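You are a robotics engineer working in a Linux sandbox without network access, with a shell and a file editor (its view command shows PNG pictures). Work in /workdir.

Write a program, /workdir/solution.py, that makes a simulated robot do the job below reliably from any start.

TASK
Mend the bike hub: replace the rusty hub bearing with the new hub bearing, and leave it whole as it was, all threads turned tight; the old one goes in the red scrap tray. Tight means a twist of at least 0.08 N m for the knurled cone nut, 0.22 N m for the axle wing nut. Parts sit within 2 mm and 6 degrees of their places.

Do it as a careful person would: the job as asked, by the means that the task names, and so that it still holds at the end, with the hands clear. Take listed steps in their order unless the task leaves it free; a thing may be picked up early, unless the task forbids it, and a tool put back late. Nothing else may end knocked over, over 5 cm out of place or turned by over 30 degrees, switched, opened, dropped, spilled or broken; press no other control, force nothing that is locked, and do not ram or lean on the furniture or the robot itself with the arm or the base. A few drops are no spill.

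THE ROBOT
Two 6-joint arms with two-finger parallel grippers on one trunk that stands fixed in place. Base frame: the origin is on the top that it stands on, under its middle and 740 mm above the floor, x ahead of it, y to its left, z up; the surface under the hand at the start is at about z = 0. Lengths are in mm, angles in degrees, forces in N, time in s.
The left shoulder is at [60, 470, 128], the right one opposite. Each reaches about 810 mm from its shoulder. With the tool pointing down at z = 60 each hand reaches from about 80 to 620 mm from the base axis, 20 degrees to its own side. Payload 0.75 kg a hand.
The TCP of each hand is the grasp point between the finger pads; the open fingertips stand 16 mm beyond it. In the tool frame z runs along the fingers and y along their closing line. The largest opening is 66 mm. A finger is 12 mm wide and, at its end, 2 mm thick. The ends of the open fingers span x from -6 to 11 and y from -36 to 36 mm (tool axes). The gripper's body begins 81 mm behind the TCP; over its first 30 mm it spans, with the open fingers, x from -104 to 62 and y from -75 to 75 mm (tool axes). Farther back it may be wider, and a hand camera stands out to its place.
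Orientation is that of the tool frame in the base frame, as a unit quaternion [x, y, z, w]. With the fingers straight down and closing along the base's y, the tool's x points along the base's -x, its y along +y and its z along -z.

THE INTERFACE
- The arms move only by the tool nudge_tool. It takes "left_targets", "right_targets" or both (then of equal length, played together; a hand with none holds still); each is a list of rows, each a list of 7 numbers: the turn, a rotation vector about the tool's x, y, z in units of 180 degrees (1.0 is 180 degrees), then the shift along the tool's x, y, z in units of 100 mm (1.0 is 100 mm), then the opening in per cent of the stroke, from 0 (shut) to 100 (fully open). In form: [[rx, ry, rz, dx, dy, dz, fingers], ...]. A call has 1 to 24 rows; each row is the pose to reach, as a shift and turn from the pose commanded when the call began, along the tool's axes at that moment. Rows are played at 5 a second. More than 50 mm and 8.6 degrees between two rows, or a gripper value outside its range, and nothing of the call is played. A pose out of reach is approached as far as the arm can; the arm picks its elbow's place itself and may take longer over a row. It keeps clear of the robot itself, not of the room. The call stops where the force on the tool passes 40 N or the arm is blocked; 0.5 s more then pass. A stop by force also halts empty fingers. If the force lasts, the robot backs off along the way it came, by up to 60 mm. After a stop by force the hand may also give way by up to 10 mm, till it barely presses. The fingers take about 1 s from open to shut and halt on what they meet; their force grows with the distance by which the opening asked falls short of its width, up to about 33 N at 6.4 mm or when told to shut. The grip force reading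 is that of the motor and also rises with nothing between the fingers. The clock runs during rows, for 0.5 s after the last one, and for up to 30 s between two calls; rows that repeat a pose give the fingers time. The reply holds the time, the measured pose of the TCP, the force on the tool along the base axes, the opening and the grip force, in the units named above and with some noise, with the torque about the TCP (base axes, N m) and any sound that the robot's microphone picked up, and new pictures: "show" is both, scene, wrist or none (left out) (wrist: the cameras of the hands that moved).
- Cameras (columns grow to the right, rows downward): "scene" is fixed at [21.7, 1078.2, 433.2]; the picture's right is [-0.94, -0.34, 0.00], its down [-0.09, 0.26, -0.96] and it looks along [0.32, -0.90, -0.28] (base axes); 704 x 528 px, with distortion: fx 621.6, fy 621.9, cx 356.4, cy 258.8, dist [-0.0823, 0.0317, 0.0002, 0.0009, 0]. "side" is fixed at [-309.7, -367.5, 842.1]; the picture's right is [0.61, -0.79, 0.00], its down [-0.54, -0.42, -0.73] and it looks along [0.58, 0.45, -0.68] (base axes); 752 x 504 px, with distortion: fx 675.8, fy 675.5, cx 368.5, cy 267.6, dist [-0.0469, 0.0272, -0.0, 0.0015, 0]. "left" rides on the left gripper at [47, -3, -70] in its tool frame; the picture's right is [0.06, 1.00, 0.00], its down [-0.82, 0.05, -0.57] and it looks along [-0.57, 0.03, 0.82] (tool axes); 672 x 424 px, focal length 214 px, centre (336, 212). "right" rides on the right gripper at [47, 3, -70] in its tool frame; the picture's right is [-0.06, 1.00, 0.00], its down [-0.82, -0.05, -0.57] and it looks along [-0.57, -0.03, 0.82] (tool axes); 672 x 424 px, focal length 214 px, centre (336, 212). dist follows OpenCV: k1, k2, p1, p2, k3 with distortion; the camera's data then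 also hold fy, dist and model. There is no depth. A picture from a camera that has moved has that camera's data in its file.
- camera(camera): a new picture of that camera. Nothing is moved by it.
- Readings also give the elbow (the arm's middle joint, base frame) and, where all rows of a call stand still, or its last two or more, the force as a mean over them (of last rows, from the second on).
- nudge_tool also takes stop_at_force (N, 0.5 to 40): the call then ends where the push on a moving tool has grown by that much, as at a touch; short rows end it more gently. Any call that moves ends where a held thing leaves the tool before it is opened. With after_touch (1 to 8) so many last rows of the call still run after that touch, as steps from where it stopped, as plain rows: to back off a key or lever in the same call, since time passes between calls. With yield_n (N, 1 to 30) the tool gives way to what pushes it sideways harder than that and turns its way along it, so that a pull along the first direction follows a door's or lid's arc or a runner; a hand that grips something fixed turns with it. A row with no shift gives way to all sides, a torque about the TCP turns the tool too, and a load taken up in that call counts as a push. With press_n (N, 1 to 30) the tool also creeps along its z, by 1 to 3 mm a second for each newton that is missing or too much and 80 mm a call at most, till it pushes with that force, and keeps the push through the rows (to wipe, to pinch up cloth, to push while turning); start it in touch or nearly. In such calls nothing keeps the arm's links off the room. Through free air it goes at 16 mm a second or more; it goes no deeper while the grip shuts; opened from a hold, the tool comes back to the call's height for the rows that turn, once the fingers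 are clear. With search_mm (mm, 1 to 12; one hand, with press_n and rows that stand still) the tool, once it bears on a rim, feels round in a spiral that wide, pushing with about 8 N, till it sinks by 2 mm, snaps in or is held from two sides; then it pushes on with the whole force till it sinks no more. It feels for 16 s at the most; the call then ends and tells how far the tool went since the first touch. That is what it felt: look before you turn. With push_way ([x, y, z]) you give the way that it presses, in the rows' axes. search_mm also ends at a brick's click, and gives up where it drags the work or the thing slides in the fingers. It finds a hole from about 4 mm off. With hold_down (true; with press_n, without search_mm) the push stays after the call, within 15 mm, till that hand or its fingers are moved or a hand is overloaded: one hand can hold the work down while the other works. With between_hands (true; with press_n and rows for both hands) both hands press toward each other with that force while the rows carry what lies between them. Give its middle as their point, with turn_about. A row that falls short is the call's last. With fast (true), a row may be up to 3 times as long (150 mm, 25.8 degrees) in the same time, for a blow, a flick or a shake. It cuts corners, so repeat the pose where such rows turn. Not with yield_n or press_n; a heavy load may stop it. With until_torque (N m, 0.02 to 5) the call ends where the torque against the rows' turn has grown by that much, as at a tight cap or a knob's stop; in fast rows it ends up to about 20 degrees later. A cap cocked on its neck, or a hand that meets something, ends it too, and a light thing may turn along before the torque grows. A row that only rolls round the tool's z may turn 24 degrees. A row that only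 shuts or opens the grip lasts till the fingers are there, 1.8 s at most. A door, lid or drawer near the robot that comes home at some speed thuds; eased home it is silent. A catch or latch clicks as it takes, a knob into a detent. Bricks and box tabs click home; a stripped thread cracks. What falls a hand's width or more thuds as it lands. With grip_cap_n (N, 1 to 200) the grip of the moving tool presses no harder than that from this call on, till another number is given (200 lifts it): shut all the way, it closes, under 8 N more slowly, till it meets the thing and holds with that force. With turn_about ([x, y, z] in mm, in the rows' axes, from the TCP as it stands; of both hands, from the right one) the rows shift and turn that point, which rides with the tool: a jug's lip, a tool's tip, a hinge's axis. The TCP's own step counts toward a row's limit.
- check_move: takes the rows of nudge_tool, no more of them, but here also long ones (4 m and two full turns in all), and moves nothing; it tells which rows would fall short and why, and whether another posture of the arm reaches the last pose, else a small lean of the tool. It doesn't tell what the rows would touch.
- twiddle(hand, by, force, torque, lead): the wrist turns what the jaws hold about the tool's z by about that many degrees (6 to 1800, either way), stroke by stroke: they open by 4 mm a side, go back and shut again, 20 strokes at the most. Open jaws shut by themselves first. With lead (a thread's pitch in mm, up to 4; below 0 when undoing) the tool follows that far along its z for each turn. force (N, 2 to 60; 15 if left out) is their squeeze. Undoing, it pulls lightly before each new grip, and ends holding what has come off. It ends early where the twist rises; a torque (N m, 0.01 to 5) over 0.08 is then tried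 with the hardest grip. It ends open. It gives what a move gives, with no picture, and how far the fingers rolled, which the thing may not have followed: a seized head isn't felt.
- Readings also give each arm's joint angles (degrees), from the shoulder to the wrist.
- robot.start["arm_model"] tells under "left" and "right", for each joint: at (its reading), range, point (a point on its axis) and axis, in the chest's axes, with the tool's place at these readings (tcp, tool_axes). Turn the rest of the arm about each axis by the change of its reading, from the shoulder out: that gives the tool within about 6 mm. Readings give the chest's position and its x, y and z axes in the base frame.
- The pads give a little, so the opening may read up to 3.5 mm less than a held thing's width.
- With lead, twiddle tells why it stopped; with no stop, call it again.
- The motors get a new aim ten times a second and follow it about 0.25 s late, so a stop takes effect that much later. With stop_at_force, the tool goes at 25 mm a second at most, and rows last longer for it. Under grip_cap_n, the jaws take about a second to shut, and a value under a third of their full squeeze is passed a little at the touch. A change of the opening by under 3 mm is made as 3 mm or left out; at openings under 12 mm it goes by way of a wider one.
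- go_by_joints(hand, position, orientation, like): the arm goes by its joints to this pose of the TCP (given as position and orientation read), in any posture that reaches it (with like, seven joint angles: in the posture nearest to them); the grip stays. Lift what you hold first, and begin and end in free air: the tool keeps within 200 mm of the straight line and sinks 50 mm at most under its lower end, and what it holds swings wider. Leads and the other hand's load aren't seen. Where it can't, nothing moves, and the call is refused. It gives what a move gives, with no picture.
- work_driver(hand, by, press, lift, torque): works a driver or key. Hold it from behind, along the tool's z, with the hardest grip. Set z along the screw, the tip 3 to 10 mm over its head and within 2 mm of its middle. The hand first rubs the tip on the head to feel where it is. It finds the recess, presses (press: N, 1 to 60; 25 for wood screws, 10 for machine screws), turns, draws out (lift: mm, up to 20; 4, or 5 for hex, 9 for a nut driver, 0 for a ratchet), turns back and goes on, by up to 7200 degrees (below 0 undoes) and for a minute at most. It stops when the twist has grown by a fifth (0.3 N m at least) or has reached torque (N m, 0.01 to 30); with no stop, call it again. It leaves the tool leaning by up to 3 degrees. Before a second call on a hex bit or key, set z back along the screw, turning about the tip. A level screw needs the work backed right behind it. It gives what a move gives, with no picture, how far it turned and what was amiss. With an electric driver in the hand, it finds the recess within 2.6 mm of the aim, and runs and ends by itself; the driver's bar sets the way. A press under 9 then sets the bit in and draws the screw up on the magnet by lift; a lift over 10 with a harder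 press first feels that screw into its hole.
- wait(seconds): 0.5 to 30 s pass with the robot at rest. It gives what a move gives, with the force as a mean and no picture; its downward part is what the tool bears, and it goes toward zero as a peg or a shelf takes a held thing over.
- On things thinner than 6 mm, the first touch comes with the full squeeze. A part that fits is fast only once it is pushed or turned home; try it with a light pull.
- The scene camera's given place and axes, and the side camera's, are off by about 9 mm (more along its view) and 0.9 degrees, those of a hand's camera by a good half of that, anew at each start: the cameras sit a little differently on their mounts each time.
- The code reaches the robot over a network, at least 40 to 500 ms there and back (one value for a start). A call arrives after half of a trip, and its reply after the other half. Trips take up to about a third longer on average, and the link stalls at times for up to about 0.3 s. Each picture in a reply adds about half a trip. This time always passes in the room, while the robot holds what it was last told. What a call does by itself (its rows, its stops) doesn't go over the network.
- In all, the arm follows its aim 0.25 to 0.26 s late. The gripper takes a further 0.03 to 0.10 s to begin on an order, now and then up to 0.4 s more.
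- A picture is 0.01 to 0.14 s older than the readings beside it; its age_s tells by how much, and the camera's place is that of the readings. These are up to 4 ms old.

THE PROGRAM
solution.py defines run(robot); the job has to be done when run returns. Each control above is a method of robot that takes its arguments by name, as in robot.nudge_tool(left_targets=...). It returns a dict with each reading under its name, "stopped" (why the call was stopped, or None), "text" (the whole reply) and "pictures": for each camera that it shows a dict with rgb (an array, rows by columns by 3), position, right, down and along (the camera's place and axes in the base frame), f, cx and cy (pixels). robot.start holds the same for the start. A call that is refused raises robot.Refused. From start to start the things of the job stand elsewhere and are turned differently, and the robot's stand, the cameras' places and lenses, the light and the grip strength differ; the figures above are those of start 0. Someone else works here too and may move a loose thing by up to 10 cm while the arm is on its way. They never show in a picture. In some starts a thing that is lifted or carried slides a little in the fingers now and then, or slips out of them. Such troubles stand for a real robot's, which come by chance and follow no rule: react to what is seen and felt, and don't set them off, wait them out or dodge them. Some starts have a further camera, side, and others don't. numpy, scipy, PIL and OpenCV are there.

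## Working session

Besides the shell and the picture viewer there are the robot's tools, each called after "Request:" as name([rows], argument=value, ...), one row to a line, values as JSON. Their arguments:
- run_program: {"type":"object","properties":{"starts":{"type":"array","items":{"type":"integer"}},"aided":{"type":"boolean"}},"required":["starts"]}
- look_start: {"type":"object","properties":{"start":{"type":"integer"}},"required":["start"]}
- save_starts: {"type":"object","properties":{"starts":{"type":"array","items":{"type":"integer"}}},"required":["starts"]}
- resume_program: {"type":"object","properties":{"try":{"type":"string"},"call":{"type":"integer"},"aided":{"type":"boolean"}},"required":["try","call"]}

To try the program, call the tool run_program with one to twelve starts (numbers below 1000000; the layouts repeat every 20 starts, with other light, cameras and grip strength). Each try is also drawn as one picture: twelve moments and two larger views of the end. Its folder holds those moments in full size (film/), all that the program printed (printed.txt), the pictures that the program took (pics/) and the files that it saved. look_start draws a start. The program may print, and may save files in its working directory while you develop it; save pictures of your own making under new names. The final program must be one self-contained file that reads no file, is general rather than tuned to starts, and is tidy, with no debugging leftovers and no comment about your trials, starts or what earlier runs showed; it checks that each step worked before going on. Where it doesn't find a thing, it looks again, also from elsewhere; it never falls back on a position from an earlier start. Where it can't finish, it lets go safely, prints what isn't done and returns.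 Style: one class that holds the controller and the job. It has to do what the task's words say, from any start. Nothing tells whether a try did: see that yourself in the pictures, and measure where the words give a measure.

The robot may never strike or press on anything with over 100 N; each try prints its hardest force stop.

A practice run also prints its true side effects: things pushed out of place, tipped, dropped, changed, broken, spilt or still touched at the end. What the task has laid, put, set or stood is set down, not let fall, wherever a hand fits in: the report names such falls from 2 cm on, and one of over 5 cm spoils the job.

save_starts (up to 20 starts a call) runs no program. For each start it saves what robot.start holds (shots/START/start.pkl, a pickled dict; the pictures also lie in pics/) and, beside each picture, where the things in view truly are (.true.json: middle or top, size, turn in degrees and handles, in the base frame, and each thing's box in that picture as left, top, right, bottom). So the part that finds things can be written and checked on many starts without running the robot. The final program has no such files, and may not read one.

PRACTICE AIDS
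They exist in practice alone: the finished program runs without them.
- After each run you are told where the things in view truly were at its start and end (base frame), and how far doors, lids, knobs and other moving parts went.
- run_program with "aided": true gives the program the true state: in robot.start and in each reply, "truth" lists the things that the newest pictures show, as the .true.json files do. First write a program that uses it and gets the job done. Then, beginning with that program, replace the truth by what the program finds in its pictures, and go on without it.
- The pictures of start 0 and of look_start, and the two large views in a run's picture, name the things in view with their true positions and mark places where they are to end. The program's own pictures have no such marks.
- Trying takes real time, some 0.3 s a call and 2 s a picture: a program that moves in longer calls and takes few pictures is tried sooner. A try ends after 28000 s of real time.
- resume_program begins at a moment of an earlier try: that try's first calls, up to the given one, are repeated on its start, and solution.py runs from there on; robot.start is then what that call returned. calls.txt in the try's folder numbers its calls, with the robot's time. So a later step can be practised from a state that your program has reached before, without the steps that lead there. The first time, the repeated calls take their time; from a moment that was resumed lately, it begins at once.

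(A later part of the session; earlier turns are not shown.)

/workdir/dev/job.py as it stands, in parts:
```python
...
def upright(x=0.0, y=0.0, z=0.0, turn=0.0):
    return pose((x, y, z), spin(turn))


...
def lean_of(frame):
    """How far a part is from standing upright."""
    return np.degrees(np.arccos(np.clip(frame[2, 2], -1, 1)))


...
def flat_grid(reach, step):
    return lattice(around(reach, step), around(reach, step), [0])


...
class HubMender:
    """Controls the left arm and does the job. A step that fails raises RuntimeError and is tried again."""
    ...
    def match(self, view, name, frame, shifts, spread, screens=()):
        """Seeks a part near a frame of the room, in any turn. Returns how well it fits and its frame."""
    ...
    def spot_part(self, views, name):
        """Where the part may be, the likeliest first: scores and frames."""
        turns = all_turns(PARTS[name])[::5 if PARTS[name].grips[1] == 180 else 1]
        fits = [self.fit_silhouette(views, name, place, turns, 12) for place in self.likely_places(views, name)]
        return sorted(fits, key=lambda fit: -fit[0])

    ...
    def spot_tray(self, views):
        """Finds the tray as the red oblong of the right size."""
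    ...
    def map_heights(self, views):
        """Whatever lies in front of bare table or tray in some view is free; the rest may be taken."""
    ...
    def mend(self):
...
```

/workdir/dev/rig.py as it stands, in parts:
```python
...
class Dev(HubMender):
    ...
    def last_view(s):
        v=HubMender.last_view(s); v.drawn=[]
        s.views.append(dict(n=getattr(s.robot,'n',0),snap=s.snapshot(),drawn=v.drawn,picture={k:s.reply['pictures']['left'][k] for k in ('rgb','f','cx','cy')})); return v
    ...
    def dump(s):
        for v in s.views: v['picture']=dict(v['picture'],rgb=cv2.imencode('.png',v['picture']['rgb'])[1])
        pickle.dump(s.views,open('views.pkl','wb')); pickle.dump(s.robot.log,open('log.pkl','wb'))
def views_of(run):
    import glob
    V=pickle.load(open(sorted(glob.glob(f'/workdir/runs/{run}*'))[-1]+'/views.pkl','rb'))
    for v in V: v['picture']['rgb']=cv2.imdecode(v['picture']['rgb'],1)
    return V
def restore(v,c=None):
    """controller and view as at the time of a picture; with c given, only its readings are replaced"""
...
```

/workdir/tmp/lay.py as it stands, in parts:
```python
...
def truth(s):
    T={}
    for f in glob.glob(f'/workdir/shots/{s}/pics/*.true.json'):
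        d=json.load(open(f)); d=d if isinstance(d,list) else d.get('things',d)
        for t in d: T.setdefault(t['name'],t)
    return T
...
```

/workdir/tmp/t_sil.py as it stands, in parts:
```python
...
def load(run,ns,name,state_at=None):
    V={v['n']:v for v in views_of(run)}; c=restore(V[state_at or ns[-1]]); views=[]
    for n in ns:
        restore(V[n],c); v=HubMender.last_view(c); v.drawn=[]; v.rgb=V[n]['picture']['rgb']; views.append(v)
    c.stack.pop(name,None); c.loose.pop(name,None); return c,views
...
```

```bash
cd /workdir; sed -n 1370,1742p dev/job.py; cat dev/rig.py; cat tmp/t_sil.py; cat rs.sh
```

```text
        view = self.look()
        if self.see_on_axle(view, name, self.stack[name], self.stack[name]) is None:
            raise RuntimeError(f"the {this.label} is not on the axle as expected")
        self.see_hub(view)
        if abs(wrap(turn_of(target()) - turn_of(self.tool))) > 20:
            self.travel(raised(target(), 30))
        self.go(raised(target(), 3), 10)
        self.settle(raised(target(), 2), 1.5, 2, 2)
        self.see_hub(self.look())
        self.settle(target(), *((0.8, 0.9) if this.pitch else (1.3, 1.2)))

    def regrip(self, name, back):
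        """Opens, rolls back and shuts on the nut again at its present height."""
        self.fingers(PARTS[name].opening)
        self.roll(back)
        self.settle(self.grip_pose(name, pose(self.on_axle(name)[:3, 3]), turn_of(self.tool)), 1.0, 0.9, 4)
        self.grip(name, self.on_axle(name))

    def pulls_free(self, name):
        """Pulls lightly at the gripped nut and tells whether it comes along; if not, the hand goes back."""
        start, height = self.tool, self.held_height
        self.aimed, self.held = self.joints.copy(), None
        for by in (3, 6, 9):
            self.go(raised(start, by), 1.5, free=False)
            self.note("pull", by, self.tool[2, 3] - start[2, 3], self.reply["left_wrist_force"], self.gap)
            if not self.gripped or self.tool[2, 3] < start[2, 3] + by - 3.8:
                break
        else:
            if self.see_held(self.look(), name) and self.gripped and self.held_height > height + 4.5:
                self.held = name
                return True
        if self.gripped:
            self.go(start, 3, free=False)
        return False

    def unscrew(self, name):
        this = PARTS[name]
        self.tight.discard(name)
        for _ in range(int(11 * 360 / this.stroke)):
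            angle = min(this.stroke, ROLL_END - self.joints[5])
            rise = min(this.pitch * angle / 360, this.entry + 0.5 - self.stack[name])
            self.roll(angle, rise)
            self.stack[name] += rise
            self.note("undo", self.stack[name], self.tool[:3, 3] - [*self.axle, 0], self.joints[5], self.reply["left_moment"][2], self.reply["left_wrist_force"], self.gap)
            self.turns[name] = turn_of(self.tool @ self.grasp)
            self.note_grasp(self.on_axle(name))
            if self.stack[name] > this.entry - 0.3 * this.pitch and self.pulls_free(name):
                return
            self.regrip(name, -this.stroke)
        raise RuntimeError(f"the {this.label} does not come off")

    def take_off(self, name):
        """Takes the top part off the axle."""
        this = PARTS[name]
        self.close_in(name, +1)
        self.grip(name, self.on_axle(name))
        if this.pitch:
            self.unscrew(name)
        self.held = name
        del self.stack[name]
        self.draw_off()

    def twist_up(self):
        """Works a tight bearing up its journal, twisting it to and fro so that a light pull will do."""
        start, foot, height, climb = self.tool, upright(*self.axle), 9.0, 8.0
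        self.aimed = self.joints.copy()
        for _ in range(40):
            if self.held_height > JOURNAL_TOP + 3:
                return
            path = [self.aimed]
            for step in range(1, 17):
                turn = SWING * (0, 0.5, 1, 0.5, 0, -0.5, -1, -0.5)[step % 8]
                path += self.line(foot @ upright(z=height + climb * step / 16, turn=turn) @ inverse(foot) @ start, path[-1])[-1:]
            self.follow(path[1:], free=False)
            self.check_grip()
            pull, risen = -self.reply["left_wrist_force"][2], self.tool[2, 3] - start[2, 3]
            self.note("twist", risen, height + climb, climb, self.reply["left_wrist_force"])
            height = min(height + climb, risen + 14)
            climb = np.clip(climb * (1.5 if pull < 11 else 0.7 if pull > 16 else 1), 4, 24)
        raise RuntimeError(f"the {PARTS[self.held].label} is stuck")

    def draw_off(self):
        """Draws the held part up the axle and off."""
        if self.held in ("old", "new"):
            self.twist_up()
        self.aimed = self.joints.copy()
        self.go(pose((*self.axle, AXLE_TIP + 25) - self.tool[:3, :3] @ self.grasp[:3, 3], self.tool[:3, :3]), 8, free=False)
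        self.note("lifted", self.held_height, self.reply["left_wrist_force"], self.gap)
        self.see_hub(self.check_load())

    def over_axle(self, height, turn):
        """The tool's pose that holds the part on the axle's line; a nut is held with the tool upright."""
        target = self.holding_poses((*self.axle, height), [turn])[0]
        if PARTS[self.held].pitch:
            level = hand_turn(self.outward(self.axle) + ROLL_END - 2)
            return pose((*self.axle, height) - level @ self.grasp[:3, 3], level)
        return target

    @property
    def off_axle(self):
        return (self.tool @ self.grasp)[:2, 3] - self.axle

    def fit_to_mount(self):
        """Whether the grip lets the held part go on the axle."""
        this = PARTS[self.held]
        depth = this.tip - (apply(inverse(self.grasp), [(-2, 0, 16), (8, 0, 16)]))[:, 2].min()
        centred = np.hypot(*self.grasp[:2, 3]) < 2.5 and self.slant < 5
        return depth > -4.5 and (centred if this.pitch else self.slant < (50 if self.held == "new" else 25))

    def aim(self, height, turn):
        """Brings the held part to a height on the axle's line, checked by sight."""
        self.go(self.over_axle(height + 2, turn), 8)
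        self.settle(self.over_axle(height + 2, turn), 1.5, 2.5, 2)
        view = self.check_load()
        if not (view.sure and self.fit_to_mount()):
            raise RuntimeError(f"the {PARTS[self.held].label} has shifted in the fingers")
        self.see_hub(view)
        self.settle(self.over_axle(height, turn), 0.7, 2, 4)
        self.note("aimed", self.off_axle, self.held_height, tilt_of(self.tool @ self.grasp))

    def feel_down(self, height, turn, patience=7):
        """Lowers the held part to a height in short steps, steering it back to the axle's line each time.

        If it is blocked though centred, it feels round in a spiral, as long as its patience lasts.
        """
        blocked, tries = False, self.failures
        for _ in range(10 + 2 * patience):
            before = self.held_height
            aside = polar(0.9 * np.sqrt(tries), 137.5 * tries, 0)
            steer = aside + (aside - [*self.off_axle, 0]) * (1.0 if blocked else 0.2)
            self.aimed = self.joints.copy()
            self.go(pose(steer) @ self.over_axle(before - 3.5, turn + 4 * np.sin(2 * tries)), 4, free=False)
            self.note("feel", self.off_axle, self.held_height, self.reply["left_wrist_force"], self.gap, tries)
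            self.check_grip()
            if self.held_height < height:
                return True
            was_blocked, blocked = blocked, before - self.held_height < 0.8
            tries += blocked and was_blocked and np.linalg.norm(self.off_axle - aside[:2]) < 0.8
            if tries > self.failures + patience:
                break
        return False

    def lower(self, height, turn, pace=4.0):
        """Lowers the held part along the axle toward a height."""
        self.go(self.over_axle(height, turn), pace, free=False)
        self.note("lower", height, self.off_axle, self.held_height, self.reply["left_wrist_force"], self.gap)
        if self.held == "shell":
            self.stack["new"] = np.clip(self.held_height - 2, PARTS["new"].seat, self.stack["new"])
        self.check_grip()

    def enter(self, turn):
        """Brings the held part onto the axle, past each shoulder that could catch it."""
        this = PARTS[self.held]
        self.travel(self.over_axle(AXLE_TIP + 24, turn))
        self.see_hub(self.check_load())
        for shoulder in this.shoulders:
            self.aim(shoulder + 3, turn)
            if shoulder - 4 < this.entry:
                self.feel_down(this.entry - 1, turn, 0)
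            elif not self.feel_down(shoulder - 4, turn):
                raise RuntimeError(f"the {this.label} does not go on")

    def choose_turn(self):
        name = self.held
        turns = self.turns["shell"] + np.arange(0, 360, 120) if name in ("shell", "sprocket") else np.arange(0, 360, 15)
        target, _ = self.roomiest(self.holding_poses((*self.axle, max(PARTS[name].seat, 100)), turns),
                                  PARTS[name].opening, self.room_map(["hub"]))
        if target is None:
            raise RuntimeError("the axle is out of reach")
        return turn_of(target @ self.grasp)

    def slide_on(self):
        """Slides the held part down the axle; the shell drives the bearing home before it."""
        name, this, turn = self.held, PARTS[self.held], self.choose_turn()
        rest = this.rest
        self.enter(turn)
        if name == "shell":
            self.lower(rest + 4, turn, 5)
            for push in range(6, 43, 4):
                before = self.held_height
                self.lower(rest - push, turn)
                if (self.held_height < rest + 2 and before - self.held_height < 1) or self.reply["left_wrist_force"][2] > 33:
                    break
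        else:
            self.lower(rest - 4, turn, 5)
        height = self.held_height
        if height > rest + 3.5:
            raise RuntimeError(f"the {this.label} does not go all the way down")
        self.stack[name], self.turns[name] = rest, turn
        if name == "shell":
            self.stack["new"] = PARTS["new"].seat
        self.let_go(this.opening)

    def start_thread(self):
        """Sets the held nut on its thread and turns it till it is fast."""
        name, this = self.held, PARTS[self.held]
        self.enter(0)
        if self.held_height > this.entry + 2.5:
            raise RuntimeError(f"the {this.label} does not go on")
        angle = self.joints[5] + ROLL_END
        self.roll(-angle, -this.pitch * angle / 360, until_torque=0.25)
        self.note("started", (self.tool @ self.grasp)[:3, 3] - [*self.axle, 0], self.joints[5], self.reply["left_moment"][2], self.reply["left_wrist_force"], self.reply["stopped"])
        if self.pulls_free(name):
            raise RuntimeError(f"the thread of the {this.label} did not take")
        self.stack[name], self.turns[name] = this.entry - this.pitch * angle / 360, turn_of(self.tool @ self.grasp)
        self.regrip(name, this.stroke)

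    def twist(self):
        """The twist on the nut, less the wrist's own friction."""
        return self.reply["left_moment"][2] - self.idle_twist

    def wrench(self, name):
        """Turns on in small steps; tells whether the nut resists with the twist asked for."""
        twists = []
        while self.joints[5] > -ROLL_END - 6 and len(twists) < 36:
            self.roll(-2.5)
            twists.append(self.twist())
            self.note("wrench", self.joints[5], self.order[5] - self.joints[5], twists[-1], self.tool[:3, 3] - [*self.axle, 0], self.gap)
            if len(twists) > 1 and min(twists[-2:]) > PARTS[name].twist:
                return True
            if len(twists) > 7 and max(twists[-6:]) < 0.06:
                return False
        return len(twists) == 36 and np.median(twists[-20:]) > 0.65 * PARTS[name].twist

    def screw_down(self, name):
        """Runs the gripped nut down its thread, slowly over the last turn, and tightens it."""
        this, idle = PARTS[name], []
        for _ in range(int(14 * 360 / this.stroke)):
            start = self.joints[5]
            angle = min(this.stroke, start + ROLL_END)
            near = self.stack[name] - this.pitch * angle / 360 < this.seat + 0.5 * this.pitch
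            ran = self.roll(-angle, -this.pitch * angle / 360, 4 if near else 22.5, until_torque=0.1 if near else 0.25)
            self.stack[name] = max(self.stack[name] + this.pitch * (self.joints[5] - start) / 360, this.seat)
            self.note("screw", self.stack[name], self.tool[:3, 3] - [*self.axle, 0], self.joints[5], self.reply["left_moment"][2], self.reply["left_wrist_force"], self.gap, ran)
            if ran and not near:
                idle.append(self.reply["left_moment"][2])
                self.idle_twist = np.clip(np.median(idle), 0.03, 0.15)
            centred = np.linalg.norm(self.tool[:2, 3] - self.axle) < 4
            if centred and (not ran or self.twist() > 0.12) and self.wrench(name):
                self.tight.add(name)
                self.let_go(this.opening)
                return
            back = (ROLL_END + 3 - self.joints[5]) // this.grips[1] * this.grips[1]
            self.regrip(name, min(back, this.stroke))
        raise RuntimeError(f"the {this.label} does not get tight")

    def check_seat(self, name):
        """Backs off and makes sure that the part sits where it should."""
        rest = PARTS[name].rest
        self.rise(35)
        view = self.look()
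        self.see_hub(view)
        height = self.see_on_axle(view, name, rest - 2, rest + 14)
        self.note("seat", name, height)
        if height is None or height > rest + 3:
            raise RuntimeError(f"the {PARTS[name].label} is not in its place")
        self.stack[name] = rest

    # ------------------------------------------------------------ the job

    def look_at_hub(self, side, tilt, back, height):
        heading = self.outward(self.axle) + side
        self.travel(pose(polar(-back, heading, height) + [*self.axle, 0], hand_turn(heading, tilt)), 66)
        return self.look()

    def survey(self):
        """Finds the hub, calibrates the arm round it and maps the table."""
        self.see_fingers(self.last_view(), 15)
        self.clear_right_hand()
        views, seen = [self.find_hub()], 0
        for side, tilt, back, height in ((100, 0, 0, 300), (70, 25, 55, 205), (0, 25, 55, 200), (-70, 25, 55, 200), (-110, 0, 0, 300)):
            views.append(self.look_at_hub(side, tilt, back, height))
            self.see_fingers(views[-1])
            seen += self.see_hub(views[-1], 14)
        if seen < 3:
            raise RuntimeError("the hub could not be measured")
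        self.spot_tray(views)
        self.map_heights(views)
        for _, frame in self.spot_part(views, "new")[:3]:
            fits = [self.match(view, "new", upright(*frame[:2, 3]), flat_grid(8, 1), (2, 2, 0.5, 0.3, 0.3)) for view in views]
            if max(share for share, _ in fits) > 0.7:
                self.loose["new"] = max(fits, key=lambda fit: fit[0])[1]
                break
        else:
            self.find_part("new", self.axle)
        self.clear_map(self.loose["new"][:2, 3], 26)
        self.raise_overhangs()
        self.fixed_rooms = self.room_map(["hub", "new"])

    def remove(self, name):
        if name in self.stack:
            self.take_off(name)
        elif not self.held:
            self.pick_up(name)
        if name == "old":
            self.scrap()
        else:
            self.park()

    def install(self, name):
        this = PARTS[name]
        if name in self.stack and self.stack[name] > max(this.entry, this.rest) + 3:
            self.take_off(name)
        if name not in self.stack:
            sure = self.check_load().sure if self.held else self.pick_up(name)
            if not (sure and self.fit_to_mount()):
                self.park()
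                if not (self.pick_up(name) and self.fit_to_mount()):
                    raise RuntimeError(f"the {this.label} is not held as it should be")
            if this.pitch:
                self.start_thread()
            else:
                self.slide_on()
        elif this.pitch and name not in self.tight:
            self.close_in(name, -1)
            self.grip(name, self.on_axle(name))
        if this.pitch and name not in self.tight:
            self.screw_down(name)
        self.check_seat(name)

    def locate(self, name, near):
        """Finds a lost part, on the axle or anywhere else."""
        self.stack.pop(name, None)
        self.loose.pop(name, None)
        for side in (0, 70) if np.linalg.norm(near - self.axle) < 60 else ():
            view = self.look_at_hub(side, 25, 55, 215)
            self.see_hub(view, 4)
            height = self.see_on_axle(view, name, PARTS[name].seat, AXLE_TIP)
            if height is not None:
                self.stack[name] = max(height, PARTS[name].seat)
                return
        self.find_part(name, near)
        frame = self.loose[name]
        if lean_of(frame) < 0.1 and np.linalg.norm(frame[:2, 3] - self.axle) < 4:
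            self.stack[name], self.turns[name] = max(frame[2, 3], PARTS[name].seat), turn_of(self.loose.pop(name))

    def recover(self, name):
        """After a failed step: gets the hand clear and finds out where the part is."""
        if self.held and self.gripped:
            if np.linalg.norm(self.off_axle) > 10 or self.held_height > AXLE_TIP + 5:
                return self.rise(30)
            if not PARTS[name].pitch or self.pulls_free(name):
                return self.draw_off()
        if self.held or self.gap < self.opening - 4 or not self.opening:
            self.last_place = self.tool[:2, 3]
        elif name in self.loose or name in self.stack:
            self.last_place = self.loose[name][:2, 3] if name in self.loose else self.axle
        self.let_go(max(PARTS[name].opening, self.gap) if self.gap > 3 else 20)
        self.rise(40)
        self.locate(name, self.last_place)

    def attempt(self, step, name):
        for self.failures in range(8):
            try:
                if self.failures and name:
                    self.recover(name)
                return step(name) if name else step()
            except (RuntimeError, self.robot.Refused) as trouble:
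                self.note("TROUBLE", name, trouble)
                if self.failures == 7:
                    raise

    def mend(self):
        if not hasattr(self, "steps"):
            self.steps = [("survey", None)] + [("remove", name) for name in OVER_BEARING[::-1] + ["old"]] + [("install", name) for name in ["new"] + OVER_BEARING]
        while self.steps:
            self.attempt(getattr(self, self.steps[0][0]), self.steps[0][1])
            self.steps.pop(0)
        self.rise(70)


def run(robot):
    HubMender(robot).mend()
import os, pickle, time, cv2, numpy as np, traceback, sys
np.set_printoptions(precision=2, suppress=True, linewidth=220)
import job
from job import *
class Spy:
    def __init__(s, robot, n=0): s._r=robot; s.n=n; s.start=robot.start; s.Refused=robot.Refused; s.log=[]; s.f=open('trace.txt','w'); s.notes=open('notes.txt','w') if hasattr(robot,'nudge_tool') else sys.stdout; s.t0=time.time()
    def __getattr__(s,k):
        fn=getattr(s._r,k)
        def call(**kw):
            r=fn(**kw); s.n+=1
            s.log.append((s.n,k,kw,{a:b for a,b in r.items() if a!='pictures'}))
            if 'left_position' in r:
                extra=[l for l in r['text'].split('\n') if not l.startswith(('t:','left_','right_','chest','left joints','right joints','stops so'))]
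                s.f.write(f"{s.n} {k} t={r['t']} w={time.time()-s.t0:.0f} {({a:(len(b) if 'targets' in a else b) for a,b in kw.items()})} p={r['left_position']} F={r['left_wrist_force']} M={r['left_moment']} gap={r['left_finger_gap']},{r['left_gripper_force']} q={r['left_joint angles']} {extra}\n"); s.f.flush()
            else: s.f.write(f"{s.n} {k} {r}\n")
            return r
        return call
def overlay(rgb,drawn,scale=3,box=(196,0,476,300)):
    x0,y0,x1,y1=box
    im=cv2.resize(np.ascontiguousarray(rgb[y0:y1,x0:x1,::-1]),None,fx=scale,fy=scale,interpolation=cv2.INTER_CUBIC)
    for px,m in drawn:
        for p,g in zip(px,m): cv2.circle(im,tuple(np.clip(np.round(((p-[x0,y0]+.5)*scale-.5)*4),-1e5,1e5).astype(int).tolist()),4,(0,255,255) if g else (255,0,255),-1,cv2.LINE_AA,2)
    return im
def fmt(a):
    if isinstance(a,(float,np.floating)): return '%.2f'%a
    if isinstance(a,tuple) and a and isinstance(a[0],float): return str(np.array(a))
    return str(a)
class Dev(HubMender):
    quiet=False
    def __init__(s,robot):
        s.views=[]
        if robot.start['t']>0:
            d=pickle.load(open(open('/workdir/resume.txt').read().strip(),'rb')); n=d.pop('_n'); d.setdefault('aimed',d.pop('aim',None)); s.__dict__.update(d); s.robot=Spy(robot,n); s.resumed=True; s.revive(); print('resumed at',n,robot.start['t'],s.reply['t'])
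        else:
            s.resumed=False; HubMender.__init__(s,Spy(robot))
    def revive(s):
        s.__dict__.setdefault('width',0); s.__dict__.setdefault('last_place',None)
        if s.__dict__.get('fixed_rooms','old')=='old' and s.heights is not None: s.raise_overhangs()
        s.fixed_rooms=s.room_map(['hub']+list(s.loose)) if s.heights is not None else None
    def note(s,*a):
        if not s.quiet: print(f"[{getattr(s.robot,'n','')}]",*[fmt(x) for x in a],flush=True,file=s.robot.notes if isinstance(s.robot,Spy) else sys.stdout)
    def last_view(s):
        v=HubMender.last_view(s); v.drawn=[]
        s.views.append(dict(n=getattr(s.robot,'n',0),snap=s.snapshot(),drawn=v.drawn,picture={k:s.reply['pictures']['left'][k] for k in ('rgb','f','cx','cy')})); return v
    def snapshot(s):
        d={k:v for k,v in s.__dict__.items() if k not in ('robot','views','resumed')}; d['reply']={k:v for k,v in s.reply.items() if k not in('pictures',)}; d['_n']=getattr(s.robot,'n',0)
        d['fixed_rooms']=None if d.get('fixed_rooms') is None else 'yes'
        if d.get('heights') is not None: d['heights']=d['heights'].astype(np.int16)
        return pickle.dumps(d)
    def mark(s,name):
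        open(f'mark_{s.robot.n}.pkl','wb').write(s.snapshot()); s.note('MARK',name,s.robot.n,'t',s.reply['t'],'wall %.0f'%(time.time()-s.robot.t0),'cpu %.0f'%time.process_time())
    def remove(s,name): s.mark('remove '+name); return HubMender.remove(s,name)
    def install(s,name): s.mark('install '+name); return HubMender.install(s,name)
    def dump(s):
        for v in s.views: v['picture']=dict(v['picture'],rgb=cv2.imencode('.png',v['picture']['rgb'])[1])
        pickle.dump(s.views,open('views.pkl','wb')); pickle.dump(s.robot.log,open('log.pkl','wb'))
def views_of(run):
    import glob
    V=pickle.load(open(sorted(glob.glob(f'/workdir/runs/{run}*'))[-1]+'/views.pkl','rb'))
    for v in V: v['picture']['rgb']=cv2.imdecode(v['picture']['rgb'],1)
    return V
def restore(v,c=None):
    """controller and view as at the time of a picture; with c given, only its readings are replaced"""
    d=pickle.loads(v['snap'])
    if c is None:
        c=Dev.__new__(Dev); c.__dict__.update(d); c.views=[]; c.robot=SimpleNamespace(n=v['n'],check_move=lambda **k:{'text':''}); c.revive()
    else: c.reply=d['reply']; c.joints=d['joints']; c.robot.n=v['n']
    c.reply['pictures']={'left':v['picture']}
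    return c
import sys; sys.path.insert(0,'/workdir/dev')
from rig import *; from tools import sheet
def load(run,ns,name,state_at=None):
    V={v['n']:v for v in views_of(run)}; c=restore(V[state_at or ns[-1]]); views=[]
    for n in ns:
        restore(V[n],c); v=HubMender.last_view(c); v.drawn=[]; v.rgb=V[n]['picture']['rgb']; views.append(v)
    c.stack.pop(name,None); c.loose.pop(name,None); return c,views
def tiles(c,views,name,F,half=45):
    out=[]
    for v in views:
        ev=c.evidence(v,name); fr=c.in_camera(v,F); m=project(v,apply(fr,PARTS[name].middle))
        a=cv2.resize(cv2.getRectSubPix(np.ascontiguousarray(v.rgb[...,::-1]),(2*half,2*half),tuple(m)),(200,200),interpolation=cv2.INTER_CUBIC)
        b=cv2.resize(np.dstack([((cv2.getRectSubPix(ev,(2*half,2*half),tuple(m))+1)*120).astype(np.uint8)]*3),(200,200))
        for l in PARTS[name].lumps:
            cv2.polylines(b,[cv2.convexHull(((project(v,apply(fr,l))-m+half)*100/half).astype(np.int32))],True,(0,0,255),1)
        out.append(np.vstack([a,b]))
    return out
if __name__=='__main__':
    T=[]
    for run,ns,name in (('032_start14',[184,188,190,200,202],'sprocket'),('032_start19',[166,168,170],'cone'),('032_start11',[234,236,238,240],'shell')):
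        c,views=load(run,ns,name); t=time.time(); print(run,np.array(c.likely_places(views,name)).tolist(),time.time()-t)
        fits=c.spot_part(views,name); print(time.time()-t); T+=tiles(c,views,name,fits[0][1],55)
    sheet(T,'tmp/a.png',6)
#!/bin/bash
# usage: rs.sh 028_start0 216
echo /workdir/runs/$1/mark_$2.pkl > /workdir/resume.txt; ls -la $(cat /workdir/resume.txt)
```

```bash
cd /workdir; cat tmp/lay.py; cat tools.py | head -60; cat tmp/ed.py; head -30 runs/032_start14/notes.txt; ls runs/032_start14 runs/027_start11 | head -60
```

```text
import json,glob,numpy as np,cv2
def truth(s):
    T={}
    for f in glob.glob(f'/workdir/shots/{s}/pics/*.true.json'):
        d=json.load(open(f)); d=d if isinstance(d,list) else d.get('things',d)
        for t in d: T.setdefault(t['name'],t)
    return T
if __name__=='__main__':
    S=np.full((4*480,5*400,3),255,np.uint8)
    for s in range(20):
        T=truth(s); ox,oy=(s%5)*400,(s//5)*480
        P=lambda x,y:(int(ox+(x+130)*.45),int(oy+(680-y)*.45))
        def box(t,col):
            a=np.radians(t['yaw']); R=np.array([[np.cos(a),-np.sin(a)],[np.sin(a),np.cos(a)]])
            q=np.array([[1,1],[-1,1],[-1,-1],[1,-1]])*np.array(t['size'][:2])/2@R.T+t['centre'][:2]
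            cv2.polylines(S,[np.array([P(*p) for p in q])],True,col,1); return q
        h=np.array([t for k,t in T.items() if 'wing' in k or 'sprocket' in k][0]['centre'][:2])
        box(dict(yaw=0,size=[70,110],centre=list(h)),(255,0,0)); cv2.circle(S,P(*h),int(130*.45),(200,200,200),1)
        cv2.circle(S,P(0,0),22,(0,0,0),1); cv2.circle(S,P(60,470),45,(0,0,0),1)
        if 'red scrap tray' in T: box(T['red scrap tray'],(0,0,255))
        if 'new hub bearing' in T: cv2.circle(S,P(*T['new hub bearing']['centre'][:2]),7,(255,100,0),-1)
        if 'bike hub leaflet' in T:
            t=T['bike hub leaflet']; q=box(t,(0,150,0)); cv2.line(S,P(*q[2]),P(*q[3]),(0,150,0),3)
            out=[]
            for z in (0,100,140,200,231,265):
                a=q[2]+(q[1]-q[2])*z/265; b=q[3]+(q[0]-q[3])*z/265
                out.append(round(min(np.linalg.norm(a+(b-a)*u-h) for u in np.linspace(0,1,100))))
            print(s,h,t['yaw'],out)
        cv2.putText(S,str(s),(ox+5,oy+20),0,.7,(0,0,0),2); cv2.rectangle(S,(ox,oy),(ox+399,oy+479),(150,150,150))
    cv2.imwrite('/workdir/tmp/a.png',S)
import cv2, numpy as np
def sheet(paths, out, cols=3, scale=1.0, labels=None):
    ims=[cv2.imread(p) if isinstance(p,str) else p for p in paths]
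    ims=[cv2.resize(i,None,fx=scale,fy=scale,interpolation=cv2.INTER_CUBIC if scale>1 else cv2.INTER_AREA) for i in ims]
    h=max(i.shape[0] for i in ims); w=max(i.shape[1] for i in ims)
    rows=(len(ims)+cols-1)//cols
    S=np.zeros((rows*h,cols*w,3),np.uint8)
    for k,i in enumerate(ims):
        r,c=divmod(k,cols); S[r*h:r*h+i.shape[0],c*w:c*w+i.shape[1]]=i
        if labels: cv2.putText(S,str(labels[k]),(c*w+4,r*h+16),0,0.5,(0,255,255),1,cv2.LINE_AA)
    cv2.imwrite(out,S)
def crop(p,box,scale,out=None):
    i=cv2.imread(p) if isinstance(p,str) else p
    i=i[max(0,box[1]):box[3],max(0,box[0]):box[2]]
    i=cv2.resize(i,None,fx=scale,fy=scale,interpolation=cv2.INTER_CUBIC)
    if out: cv2.imwrite(out,i)
    return i
def grid(rgb,box,s,step=20,gamma=1.0):
    im=crop(np.ascontiguousarray(rgb[:,:,::-1]),box,s)
    im=(255*(im/255.)**gamma).astype(np.uint8)
    for x in range((box[0]//step+1)*step,box[2],step): cv2.putText(im,str(x),(int((x-box[0]+.5)*s)-12,12),0,0.4,(0,255,255),1); cv2.line(im,(int((x-box[0]+.5)*s),14),(int((x-box[0]+.5)*s),22),(0,255,255))
    for y in range((box[1]//step+1)*step,box[3],step): cv2.putText(im,str(y),(0,int((y-box[1]+.5)*s)-2),0,0.4,(0,255,255),1); cv2.line(im,(0,int((y-box[1]+.5)*s)),(22,int((y-box[1]+.5)*s)),(0,255,255))
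    return im
class Ed:
    def __init__(s,p='/workdir/dev/job.py'): s.p=p; s.s=open(p).read()
    def rep(s,a,b):
        assert s.s.count(a)==1,(s.s.count(a),a); s.s=s.s.replace(a,b)
    def between(s,a,b,new):
        assert s.s.count(a)==1,(s.s.count(a),a); i=s.s.index(a); j=s.s.index(b,i+len(a)); s.s=s.s[:i]+new+s.s[j:]
    def __enter__(s): return s
    def __exit__(s,t,*a):
        if t is None: open(s.p,'w').write(s.s)
[0] calibrate [6.72 2.06 4.28 0.03 0.1  0.64] 0.99
[2] calibrate [ 0.01 -0.01  0.05  0.09 -0.    0.05] 0.98
[2] calibrate [ 1.3   0.16 -0.58  0.42 -0.51  0.91] 0.79
[4] calibrate [ 0.   -0.01  0.02  0.03  0.01  0.01] 0.99
[4] calibrate [-1.38 -0.6  -0.56 -0.1   0.07  0.03] 0.70
[6] calibrate [ 0.    0.   -0.01  0.01 -0.01  0.01] 0.99
[6] calibrate [ 1.42 -0.01  0.74 -0.16 -0.25 -0.01] 0.80
[8] calibrate [-0.    0.    0.01  0.01  0.01  0.01] 0.99
[8] calibrate [-0.34 -0.66 -0.7  -0.01  0.17 -0.06] 0.76
[10] calibrate [-0.    0.01  0.01  0.01  0.    0.  ] 0.99
[10] calibrate [-0.13 -0.67  0.69 -0.07  0.   -0.01] 0.76
[12] calibrate [ 0.    0.   -0.    0.01  0.    0.01] 1.00
[12] calibrate [-0.31 -0.36  0.49 -0.05 -0.01 -0.04] 0.75
[12] tray [269.56 -40.05] [113.07 143.68] 51.34
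[12] match new [214.2  173.17   0.01] -0.00 [-0.12  0.1   0.01 -0.   -0.   -0.  ] 0.86 1.00
[12] spot [211.32 172.07   0.  ] 2.00 0.86
[12] match new [213.51 173.48   0.02] -0.00 [ 0.18  0.21  0.02  0.01  0.   -0.  ] 1.00 1.00
[12] spot [211.32 172.27   0.  ] 2.00 1.00
[12] match new [346.29 319.97  -0.19] 0.00 [-1.03 -3.3  -0.19 -0.01  0.    0.  ] 0.53 0.62
[12] spot [349.32 328.27   0.  ] 1.25 0.53
[12] match new [213.04 173.08   0.04] 0.00 [ 0.5   0.71  0.04  0.01 -0.01 -0.  ] 0.88 1.00
[12] spot [214.54 170.38   0.  ] 1.92 0.88
[12] match new [214.29 173.57  -0.05] 0.00 [ 0.87  0.37 -0.05  0.   -0.01  0.  ] 1.00 1.00
[12] spot [213.42 173.2    0.  ] 1.83 1.00
[12] match new [213.81 173.12   0.01] -0.00 [ 0.4   0.23  0.01  0.    0.01 -0.  ] 0.90 1.00
[12] spot [211.41 171.89   0.  ] 1.92 0.90
[12] MARK remove wing 12 t 27.20 wall 23 cpu 3
[14] match wing [260.3  100.05 156.61] -89.53 [-0.13  0.72  0.61 -0.02 -0.03  0.47] 0.94 1.00
[14] calibrate [-0.06 -0.01  0.96 -0.05 -0.01  0.  ] 0.89
[18] calibrate [ 0.05  0.19  0.09  0.   -0.04 -0.04] 0.84
runs/027_start11:
calls.txt
film
film.png
log.pkl
mark_12.pkl
pics
printed.txt
solution.py
trace.txt
views.pkl

runs/032_start14:
calls.txt
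film
film.png
log.pkl
mark_115.pkl
mark_12.pkl
mark_171.pkl
mark_188.pkl
mark_204.pkl
mark_224.pkl
mark_240.pkl
mark_256.pkl
mark_274.pkl
mark_294.pkl
mark_99.pkl
notes.txt
pics
printed.txt
solution.py
trace.txt
views.pkl
```

```bash
cd /workdir; cat > tmp/t_new.py <<'EOF'
import sys,glob; sys.path.insert(0,'/workdir/dev'); sys.path.insert(0,'/workdir/tmp')
from rig import *; from lay import truth
for run in sorted(glob.glob('runs/027_*'))+sorted(glob.glob('runs/028_start0')):
    run=run.split('/')[1]; s=int(run.split('start')[1])
    V=[v for v in views_of(run) if 0<v['n']<=12]
    try: d=pickle.load(open(f'runs/{run}/mark_12.pkl','rb'))
    except Exception as e: print(run,'no mark'); continue
    c=restore(V[-1]); c.state=d['state']; c.quiet=True; views=[]
    for v in V:
        restore(v,c); w=HubMender.last_view(c); w.drawn=[]; views.append(w)
    c.loose={}; c.tray=None; c.spot_tray(views); c.map_heights(views); t=time.time()
    out=[]
    for sc,frame in c.spot_part(views,'new')[:3]:
        fits = [c.match(view, "new", upright(*frame[:2, 3]), flat_grid(8, 1), (2, 2, 0.5, 0.3, 0.3)) for view in views]
        b=max(fits,key=lambda f:f[0]); out.append((round(sc,2),frame[:3,3].round(0).tolist(),round(lean_of(frame)),round(b[0],2)))
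    print(run,np.array(truth(s)['new hub bearing']['centre']),'%.1fs'%(time.time()-t),out)
EOF
python3 tmp/t_new.py
```

```text
027_start11 [185. 236.   5.] 2.3s [(np.float64(0.52), [187.0, 237.0, 5.0], 13, np.float64(1.0)), (np.float64(0.36), [243.0, 158.0, 20.0], 68, np.float64(0.0)), (np.float64(0.34), [43.0, -14.0, 14.0], 77, np.float64(0.0))]
027_start13 [195.  68.   5.] 2.5s [(np.float64(0.63), [205.0, 71.0, 5.0], 21, np.float64(1.0)), (np.float64(0.37), [353.0, 270.0, 12.0], 57, np.float64(0.15)), (np.float64(0.35), [363.0, 256.0, 14.0], 85, np.float64(0.2))]
027_start14 no mark
027_start16 [306. 201.   5.] 2.3s [(np.float64(0.38), [288.0, 196.0, 4.0], 17, np.float64(0.76)), (np.float64(0.37), [459.0, 247.0, 7.0], 28, np.float64(0.55)), (np.float64(0.36), [295.0, 295.0, 14.0], 78, np.float64(0.0))]
027_start17 [128.  24.   5.] 2.4s [(np.float64(0.46), [147.0, 27.0, 5.0], 21, np.float64(0.71)), (np.float64(0.34), [336.0, 292.0, 16.0], 83, np.float64(0.0)), (np.float64(0.28), [512.0, 258.0, 10.0], 46, np.float64(0.44))]
027_start18 no mark
027_start19 no mark
027_start2 [ 96. -90.   5.] 2.4s [(np.float64(0.64), [93.0, -88.0, 4.0], 16, np.float64(0.96)), (np.float64(0.37), [215.0, 164.0, 14.0], 88, np.float64(0.0)), (np.float64(0.34), [36.0, 25.0, 13.0], 65, np.float64(0.0))]
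027_start3 [65. 60.  5.] 2.5s [(np.float64(0.39), [61.0, 59.0, 13.0], 70, np.float64(0.93)), (np.float64(0.37), [205.0, 264.0, 13.0], 65, np.float64(0.3)), (np.float64(0.32), [-42.0, 26.0, 43.0], 90, np.float64(0.0))]
027_start5 [176. 149.   5.] 2.4s [(np.float64(0.47), [176.0, 153.0, 4.0], 15, np.float64(0.91)), (np.float64(0.34), [41.0, 22.0, 11.0], 50, np.float64(0.0)), (np.float64(0.34), [461.0, 328.0, 10.0], 47, np.float64(0.0))]
027_start6 no mark
027_start9 [109. 130.   5.] 2.3s [(np.float64(0.56), [116.0, 137.0, 4.0], 17, np.float64(1.0)), (np.float64(0.36), [455.0, 168.0, 14.0], 83, np.float64(0.51)), (np.float64(0.35), [295.0, 206.0, 14.0], 88, np.float64(0.0))]
028_start0 no mark
```

```bash
cd /workdir; cat > freeze.sh <<'EOF'
#!/bin/bash
mkdir -p /workdir/frozen; cp /workdir/dev/job.py /workdir/dev/rig.py /workdir/frozen/
cat > /workdir/solution.py <<'PY'
import sys; sys.path.insert(0,'/workdir/frozen')
from rig import *
def run(robot):
    c=Dev(robot)
    try:
        c.mend(); print('done')
    except Exception as e: traceback.print_exc(file=c.robot.notes); print('FAILED',c.robot.n,e)
    finally: c.dump()
PY
EOF
chmod +x freeze.sh; ./freeze.sh
```

```text
(no output)
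```

Request:
run_program(starts=[6,16,17])

```text
start 6: the program ran to its end; ended at 1135 s after 932 calls; force stops 0; side effects: none; picture: runs/037_start6/film.png
truly, at the start (base frame, mm): new hub bearing middle [333.0, -95.0, 5.0], turned 159.0 degrees; flanged hub shell middle [210.0, 50.0, 93.0], turned -90.0 degrees; three-lug sprocket middle [210.0, 50.0, 123.0], turned -90.0 degrees; axle spacer middle [210.0, 50.0, 150.0], turned -90.0 degrees; knurled cone nut middle [210.0, 50.0, 137.0], turned -90.0 degrees; axle wing nut middle [210.0, 50.0, 166.0], turned -90.0 degrees; scrap top [143.0, -97.0, 4.0], turned -84.0 degrees; bike hub leaflet middle [442.0, 224.0, 133.0], turned -100.0 degrees; red scrap tray middle [143.0, -97.0, 13.0], turned -84.0 degrees
truly, at the end (base frame, mm): new hub bearing middle [210.0, 50.0, 60.0], turned 143.0 degrees; flanged hub shell middle [210.0, 50.0, 93.0], turned 161.0 degrees; three-lug sprocket middle [210.0, 49.0, 123.0], turned -76.0 degrees; axle spacer middle [210.0, 50.0, 150.0], turned -165.0 degrees; knurled cone nut middle [210.0, 50.0, 137.0], turned -133.0 degrees; axle wing nut middle [210.0, 50.0, 166.0], turned 42.0 degrees; rusty hub bearing middle [142.0, -94.0, 9.0], turned -122.0 degrees; scrap top [143.0, -97.0, 4.0], turned -84.0 degrees; red scrap tray middle [143.0, -97.0, 13.0], turned -84.0 degrees; bike hub leaflet middle [442.0, 224.0, 133.0], turned -100.0 degrees; chain oil bottle middle [630.0, -490.0, 80.0], turned -106.0 degrees
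done

start 16: the program ran to its end; ended at 968 s after 471 calls; force stops 1, the hardest at 40 N; side effects: none; picture: runs/037_start16/film.png
truly, at the start (base frame, mm): new hub bearing middle [306.0, 201.0, 5.0], turned 14.0 degrees; flanged hub shell middle [160.0, 200.0, 93.0], turned -90.0 degrees; three-lug sprocket middle [160.0, 200.0, 123.0], turned -90.0 degrees; axle spacer middle [160.0, 200.0, 150.0], turned -90.0 degrees; knurled cone nut middle [160.0, 200.0, 137.0], turned -90.0 degrees; axle wing nut middle [160.0, 200.0, 166.0], turned -90.0 degrees; scrap top [155.0, -90.0, 4.0], turned -90.0 degrees; bike hub leaflet middle [461.0, 470.0, 133.0], turned -110.0 degrees; chain oil bottle middle [580.0, -340.0, 80.0], turned -106.0 degrees
truly, at the end (base frame, mm): new hub bearing middle [390.0, 235.0, 5.0], turned 18.0 degrees; flanged hub shell middle [114.0, 72.0, 36.0], turned -89.0 degrees; three-lug sprocket middle [323.0, 74.0, 6.0], turned -88.0 degrees; axle spacer middle [188.0, 344.0, 6.0], turned -60.0 degrees; knurled cone nut middle [65.0, 240.0, 8.0], turned 87.0 degrees; axle wing nut middle [212.0, 72.0, 10.0], turned -149.0 degrees; rusty hub bearing middle [160.0, -92.0, 9.0], turned 135.0 degrees; scrap top [156.0, -95.0, 4.0], turned -90.0 degrees; bike hub leaflet middle [507.0, 454.0, 133.0], turned -99.0 degrees; chain oil bottle middle [580.0, -340.0, 80.0], turned -106.0 degrees; red scrap tray middle [156.0, -95.0, 13.0], turned -90.0 degrees
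FAILED 471 the new bearing was not found

start 17: the program ran to its end; ended at 1039 s after 507 calls; force stops 0; side effects: none; picture: runs/037_start17/film.png
truly, at the start (base frame, mm): new hub bearing middle [128.0, 24.0, 5.0], turned -130.0 degrees; flanged hub shell middle [210.0, 200.0, 93.0], turned -90.0 degrees; three-lug sprocket middle [210.0, 200.0, 123.0], turned -90.0 degrees; axle spacer middle [210.0, 200.0, 150.0], turned -90.0 degrees; knurled cone nut middle [210.0, 200.0, 137.0], turned -90.0 degrees; axle wing nut middle [210.0, 200.0, 166.0], turned -90.0 degrees; scrap top [205.0, -90.0, 4.0], turned -90.0 degrees; bike hub leaflet middle [472.0, 461.0, 133.0], turned -108.0 degrees; chain oil bottle middle [630.0, -340.0, 80.0], turned -106.0 degrees
truly, at the end (base frame, mm): new hub bearing middle [210.0, 200.0, 60.0], turned -119.0 degrees; flanged hub shell middle [210.0, 200.0, 93.0], turned -90.0 degrees; three-lug sprocket middle [210.0, 199.0, 123.0], turned -90.0 degrees; axle spacer middle [210.0, 200.0, 150.0], turned 5.0 degrees; knurled cone nut middle [210.0, 200.0, 137.0], turned -28.0 degrees; axle wing nut middle [210.0, 200.0, 166.0], turned 60.0 degrees; rusty hub bearing middle [212.0, -86.0, 9.0], turned 2.0 degrees; scrap top [205.0, -90.0, 4.0], turned -90.0 degrees; red scrap tray middle [205.0, -90.0, 13.0], turned -90.0 degrees; bike hub leaflet middle [472.0, 461.0, 133.0], turned -108.0 degrees; chain oil bottle middle [630.0, -340.0, 80.0], turned -106.0 degrees
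done
```

```bash
cd /workdir; for s in 6 16 17; do echo == $s; grep "TROUBLE\|MARK\|twist\|grip" runs/037_start$s/notes.txt | cut -c1-170; done
```

```text
== 6
[15] MARK remove wing 15 t 27.80 wall 24 cpu 4
[98] MARK remove spacer 98 t 171.20 wall 137 cpu 6
[98] grip spacer -75.00 0.00 23.29
[117] MARK remove cone 117 t 197.60 wall 160 cpu 7
[277] MARK remove sprocket 277 t 335.60 wall 309 cpu 13
[277] grip sprocket -75.00 0.00 23.37
[295] MARK remove shell 295 t 364.40 wall 339 cpu 14
[295] grip shell -90.00 0.00 29.64
[301] TROUBLE shell the fingers missed the hub shell
[305] MARK remove shell 305 t 381.70 wall 353 cpu 15
[305] grip shell -79.77 0.00 26.25
[311] TROUBLE shell the fingers missed the hub shell
[315] MARK remove shell 315 t 396.10 wall 366 cpu 17
[315] grip shell 161.16 0.00 41.92
[333] MARK remove old 333 t 424.70 wall 390 cpu 18
[334] grip old -90.00 32.00 22.50
[344] twist 7.16 17.00 8.00 [9.3, -17.5, -11.9]
[345] twist 13.81 25.00 8.00 [10.2, -18.0, -10.8]
[346] twist 23.95 37.00 12.00 [8.8, -15.0, -10.5]
[347] TROUBLE old stopped in row 8 (left hand): the held thing left the tool; the commanded pose is now the measured one
[351] MARK remove old 351 t 460.60 wall 422 cpu 18
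[351] grip old 30.00 38.00 30.89
[359] twist 6.11 17.00 8.00 [1.0, 15.8, -14.3]
[360] twist 13.19 25.00 8.00 [1.0, 14.6, -16.5]
[361] twist 19.38 30.60 5.60 [0.1, 16.0, -16.7]
[362] twist 24.18 34.60 4.00 [0.5, 15.3, -16.1]
[363] twist 28.49 38.60 4.00 [0.1, 16.5, -14.1]
[364] twist 32.32 42.60 4.00 [-0.9, 17.6, -13.5]
[365] twist 36.50 46.60 4.00 [1.6, 15.7, -13.6]
[366] twist 40.51 50.60 4.00 [1.1, 16.3, -13.3]
[367] twist 44.55 54.60 4.00 [0.8, 17.5, -15.1]
[368] twist 48.40 58.60 4.00 [-0.1, 17.2, -13.6]
[369] twist 52.23 62.60 4.00 [-0.1, 18.2, -14.3]
[370] twist 56.32 66.60 4.00 [-0.9, 18.0, -14.7]
[371] twist 60.17 70.60 4.00 [0.2, 19.2, -14.4]
[372] twist 64.84 74.60 4.00 [-0.3, 19.2, -14.4]
[373] twist 79.01 78.60 4.00 [-1.5, 16.1, -4.8]
[386] TROUBLE old the arm fell short
[387] MARK remove old 387 t 551.90 wall 524 cpu 20
[401] MARK install new 401 t 569.80 wall 543 cpu 21
[402] grip new -60.00 15.00 15.00 28.20 13.92
[431] MARK install shell 431 t 607.80 wall 580 cpu 23
[432] grip shell -121.04 0.00 0.00 33.20 19.02
[435] TROUBLE shell the hub shell is not where it was
[637] MARK install shell 637 t 676.60 wall 667 cpu 37
[638] grip shell -3.19 0.00 0.00 33.20 54.00
[667] MARK install sprocket 667 t 718.40 wall 718 cpu 39
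[667] grip sprocket -150.24 0.00 0.00 41.80 25.30
[688] MARK install cone 688 t 753.00 wall 755 cpu 40
[688] grip cone -60.36 0.00 0.00 28.80 33.76
[756] MARK install spacer 756 t 882.00 wall 881 cpu 41
[757] grip spacer -60.18 0.00 0.00 20.40 23.79
[781] MARK install wing 781 t 915.50 wall 911 cpu 42
[781] grip wing -89.76 0.00 0.00 15.20 35.22
[902] TROUBLE wing the arm fell short
[906] MARK install wing 906 t 1104.80 wall 1079 cpu 44
== 16
[12] MARK remove wing 12 t 25.60 wall 23 cpu 4
[81] TROUBLE wing stopped in row 3 (left hand): the held thing left the tool; the commanded pose is now the measured one
[85] MARK remove wing 85 t 158.50 wall 125 cpu 5
[112] MARK remove spacer 112 t 201.30 wall 162 cpu 6
[112] grip spacer -75.00 0.00 101.62
[128] MARK remove cone 128 t 228.50 wall 187 cpu 7
[182] MARK remove sprocket 182 t 339.90 wall 286 cpu 9
[182] grip sprocket -75.00 0.00 101.83
[197] MARK remove shell 197 t 367.80 wall 315 cpu 9
[197] grip shell -90.00 0.00 107.11
[216] MARK remove old 216 t 397.10 wall 342 cpu 10
[217] grip old -30.00 38.00 26.51
[224] twist 15.04 17.00 8.00 [5.5, 0.9, -12.4]
[225] twist 23.11 25.00 8.00 [5.7, 0.2, -11.4]
[226] twist 31.22 33.00 8.00 [6.3, -1.4, -13.1]
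[227] twist 38.38 41.00 8.00 [7.5, -1.7, -14.1]
[228] twist 46.28 49.00 8.00 [7.1, -0.4, -13.0]
[229] twist 54.14 57.00 8.00 [8.0, -3.0, -13.4]
[230] twist 61.67 65.00 8.00 [6.7, -0.2, -13.5]
[231] twist 69.53 73.00 8.00 [8.2, -2.9, -16.3]
[232] twist 75.62 78.60 5.60 [6.1, -1.5, -13.1]
[233] twist 84.50 84.20 5.60 [2.2, 6.4, -2.1]
[234] twist 92.79 92.60 8.40 [1.9, 6.1, -3.3]
[249] MARK install new 249 t 475.00 wall 421 cpu 12
[250] grip new -75.00 0.00 0.00 28.20 24.58
[254] TROUBLE new the new bearing is not where it was
[288] TROUBLE new the new bearing was not found
[323] TROUBLE new the new bearing was not found
[358] TROUBLE new the new bearing was not found
[373] MARK install new 373 t 757.80 wall 636 cpu 37
[373] grip new -21.95 48.54 8.00 28.20 -2.00
[374] TROUBLE new stopped in row 23 (left hand): the force on the tool passed its limit at 40 N (the readings are from after the stop); the commanded pose is now the meas
[406] TROUBLE new the new bearing was not found
[439] TROUBLE new the new bearing was not found
[471] TROUBLE new the new bearing was not found
== 17
[12] MARK remove wing 12 t 29.00 wall 23 cpu 4
[102] MARK remove spacer 102 t 205.70 wall 163 cpu 6
[102] grip spacer -60.00 0.00 64.76
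[109] TROUBLE spacer stopped in row 6 (left hand): the held thing left the tool; the commanded pose is now the measured one
[113] MARK remove spacer 113 t 226.30 wall 177 cpu 6
[113] grip spacer 45.00 0.00 34.83
[129] MARK remove cone 129 t 256.90 wall 205 cpu 7
[177] MARK remove sprocket 177 t 377.00 wall 312 cpu 8
[177] grip sprocket -60.00 0.00 64.87
[193] MARK remove shell 193 t 407.60 wall 342 cpu 9
[193] grip shell -30.00 0.00 58.48
[209] MARK remove old 209 t 439.10 wall 371 cpu 10
[209] grip old -90.00 38.00 28.63
[217] twist 11.92 17.00 8.00 [12.1, -9.8, -13.3]
[218] twist 19.13 25.00 8.00 [11.5, -9.5, -11.1]
[219] twist 26.53 33.00 8.00 [12.5, -10.1, -13.3]
[220] twist 34.85 41.00 8.00 [12.8, -10.6, -13.5]
[221] twist 41.94 49.00 8.00 [10.0, -5.8, -8.8]
[222] twist 52.05 61.00 12.00 [14.5, -14.3, -16.4]
[223] twist 61.19 69.40 8.40 [13.9, -9.2, -12.6]
[224] twist 69.57 77.80 8.40 [12.1, -7.6, -10.2]
[225] twist 80.43 90.40 12.60 [11.4, -5.6, -9.4]
[226] twist 105.01 109.30 18.90 [4.5, 2.5, 1.3]
[237] MARK install new 237 t 518.60 wall 449 cpu 12
[238] grip new -75.00 0.00 0.00 28.20 16.35
[262] MARK install shell 262 t 559.30 wall 486 cpu 13
[262] grip shell -30.20 0.00 0.00 33.20 19.72
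[283] MARK install sprocket 283 t 599.20 wall 538 cpu 14
[283] grip sprocket -45.01 0.00 0.00 41.80 31.96
[303] MARK install cone 303 t 635.00 wall 578 cpu 15
[303] grip cone -60.44 0.00 0.00 28.80 35.24
[378] MARK install spacer 378 t 793.70 wall 715 cpu 16
[378] grip spacer -134.51 0.00 0.00 20.40 18.64
[400] MARK install wing 400 t 833.60 wall 756 cpu 17
[400] grip wing -81.54 0.00 0.00 15.20 28.64
```

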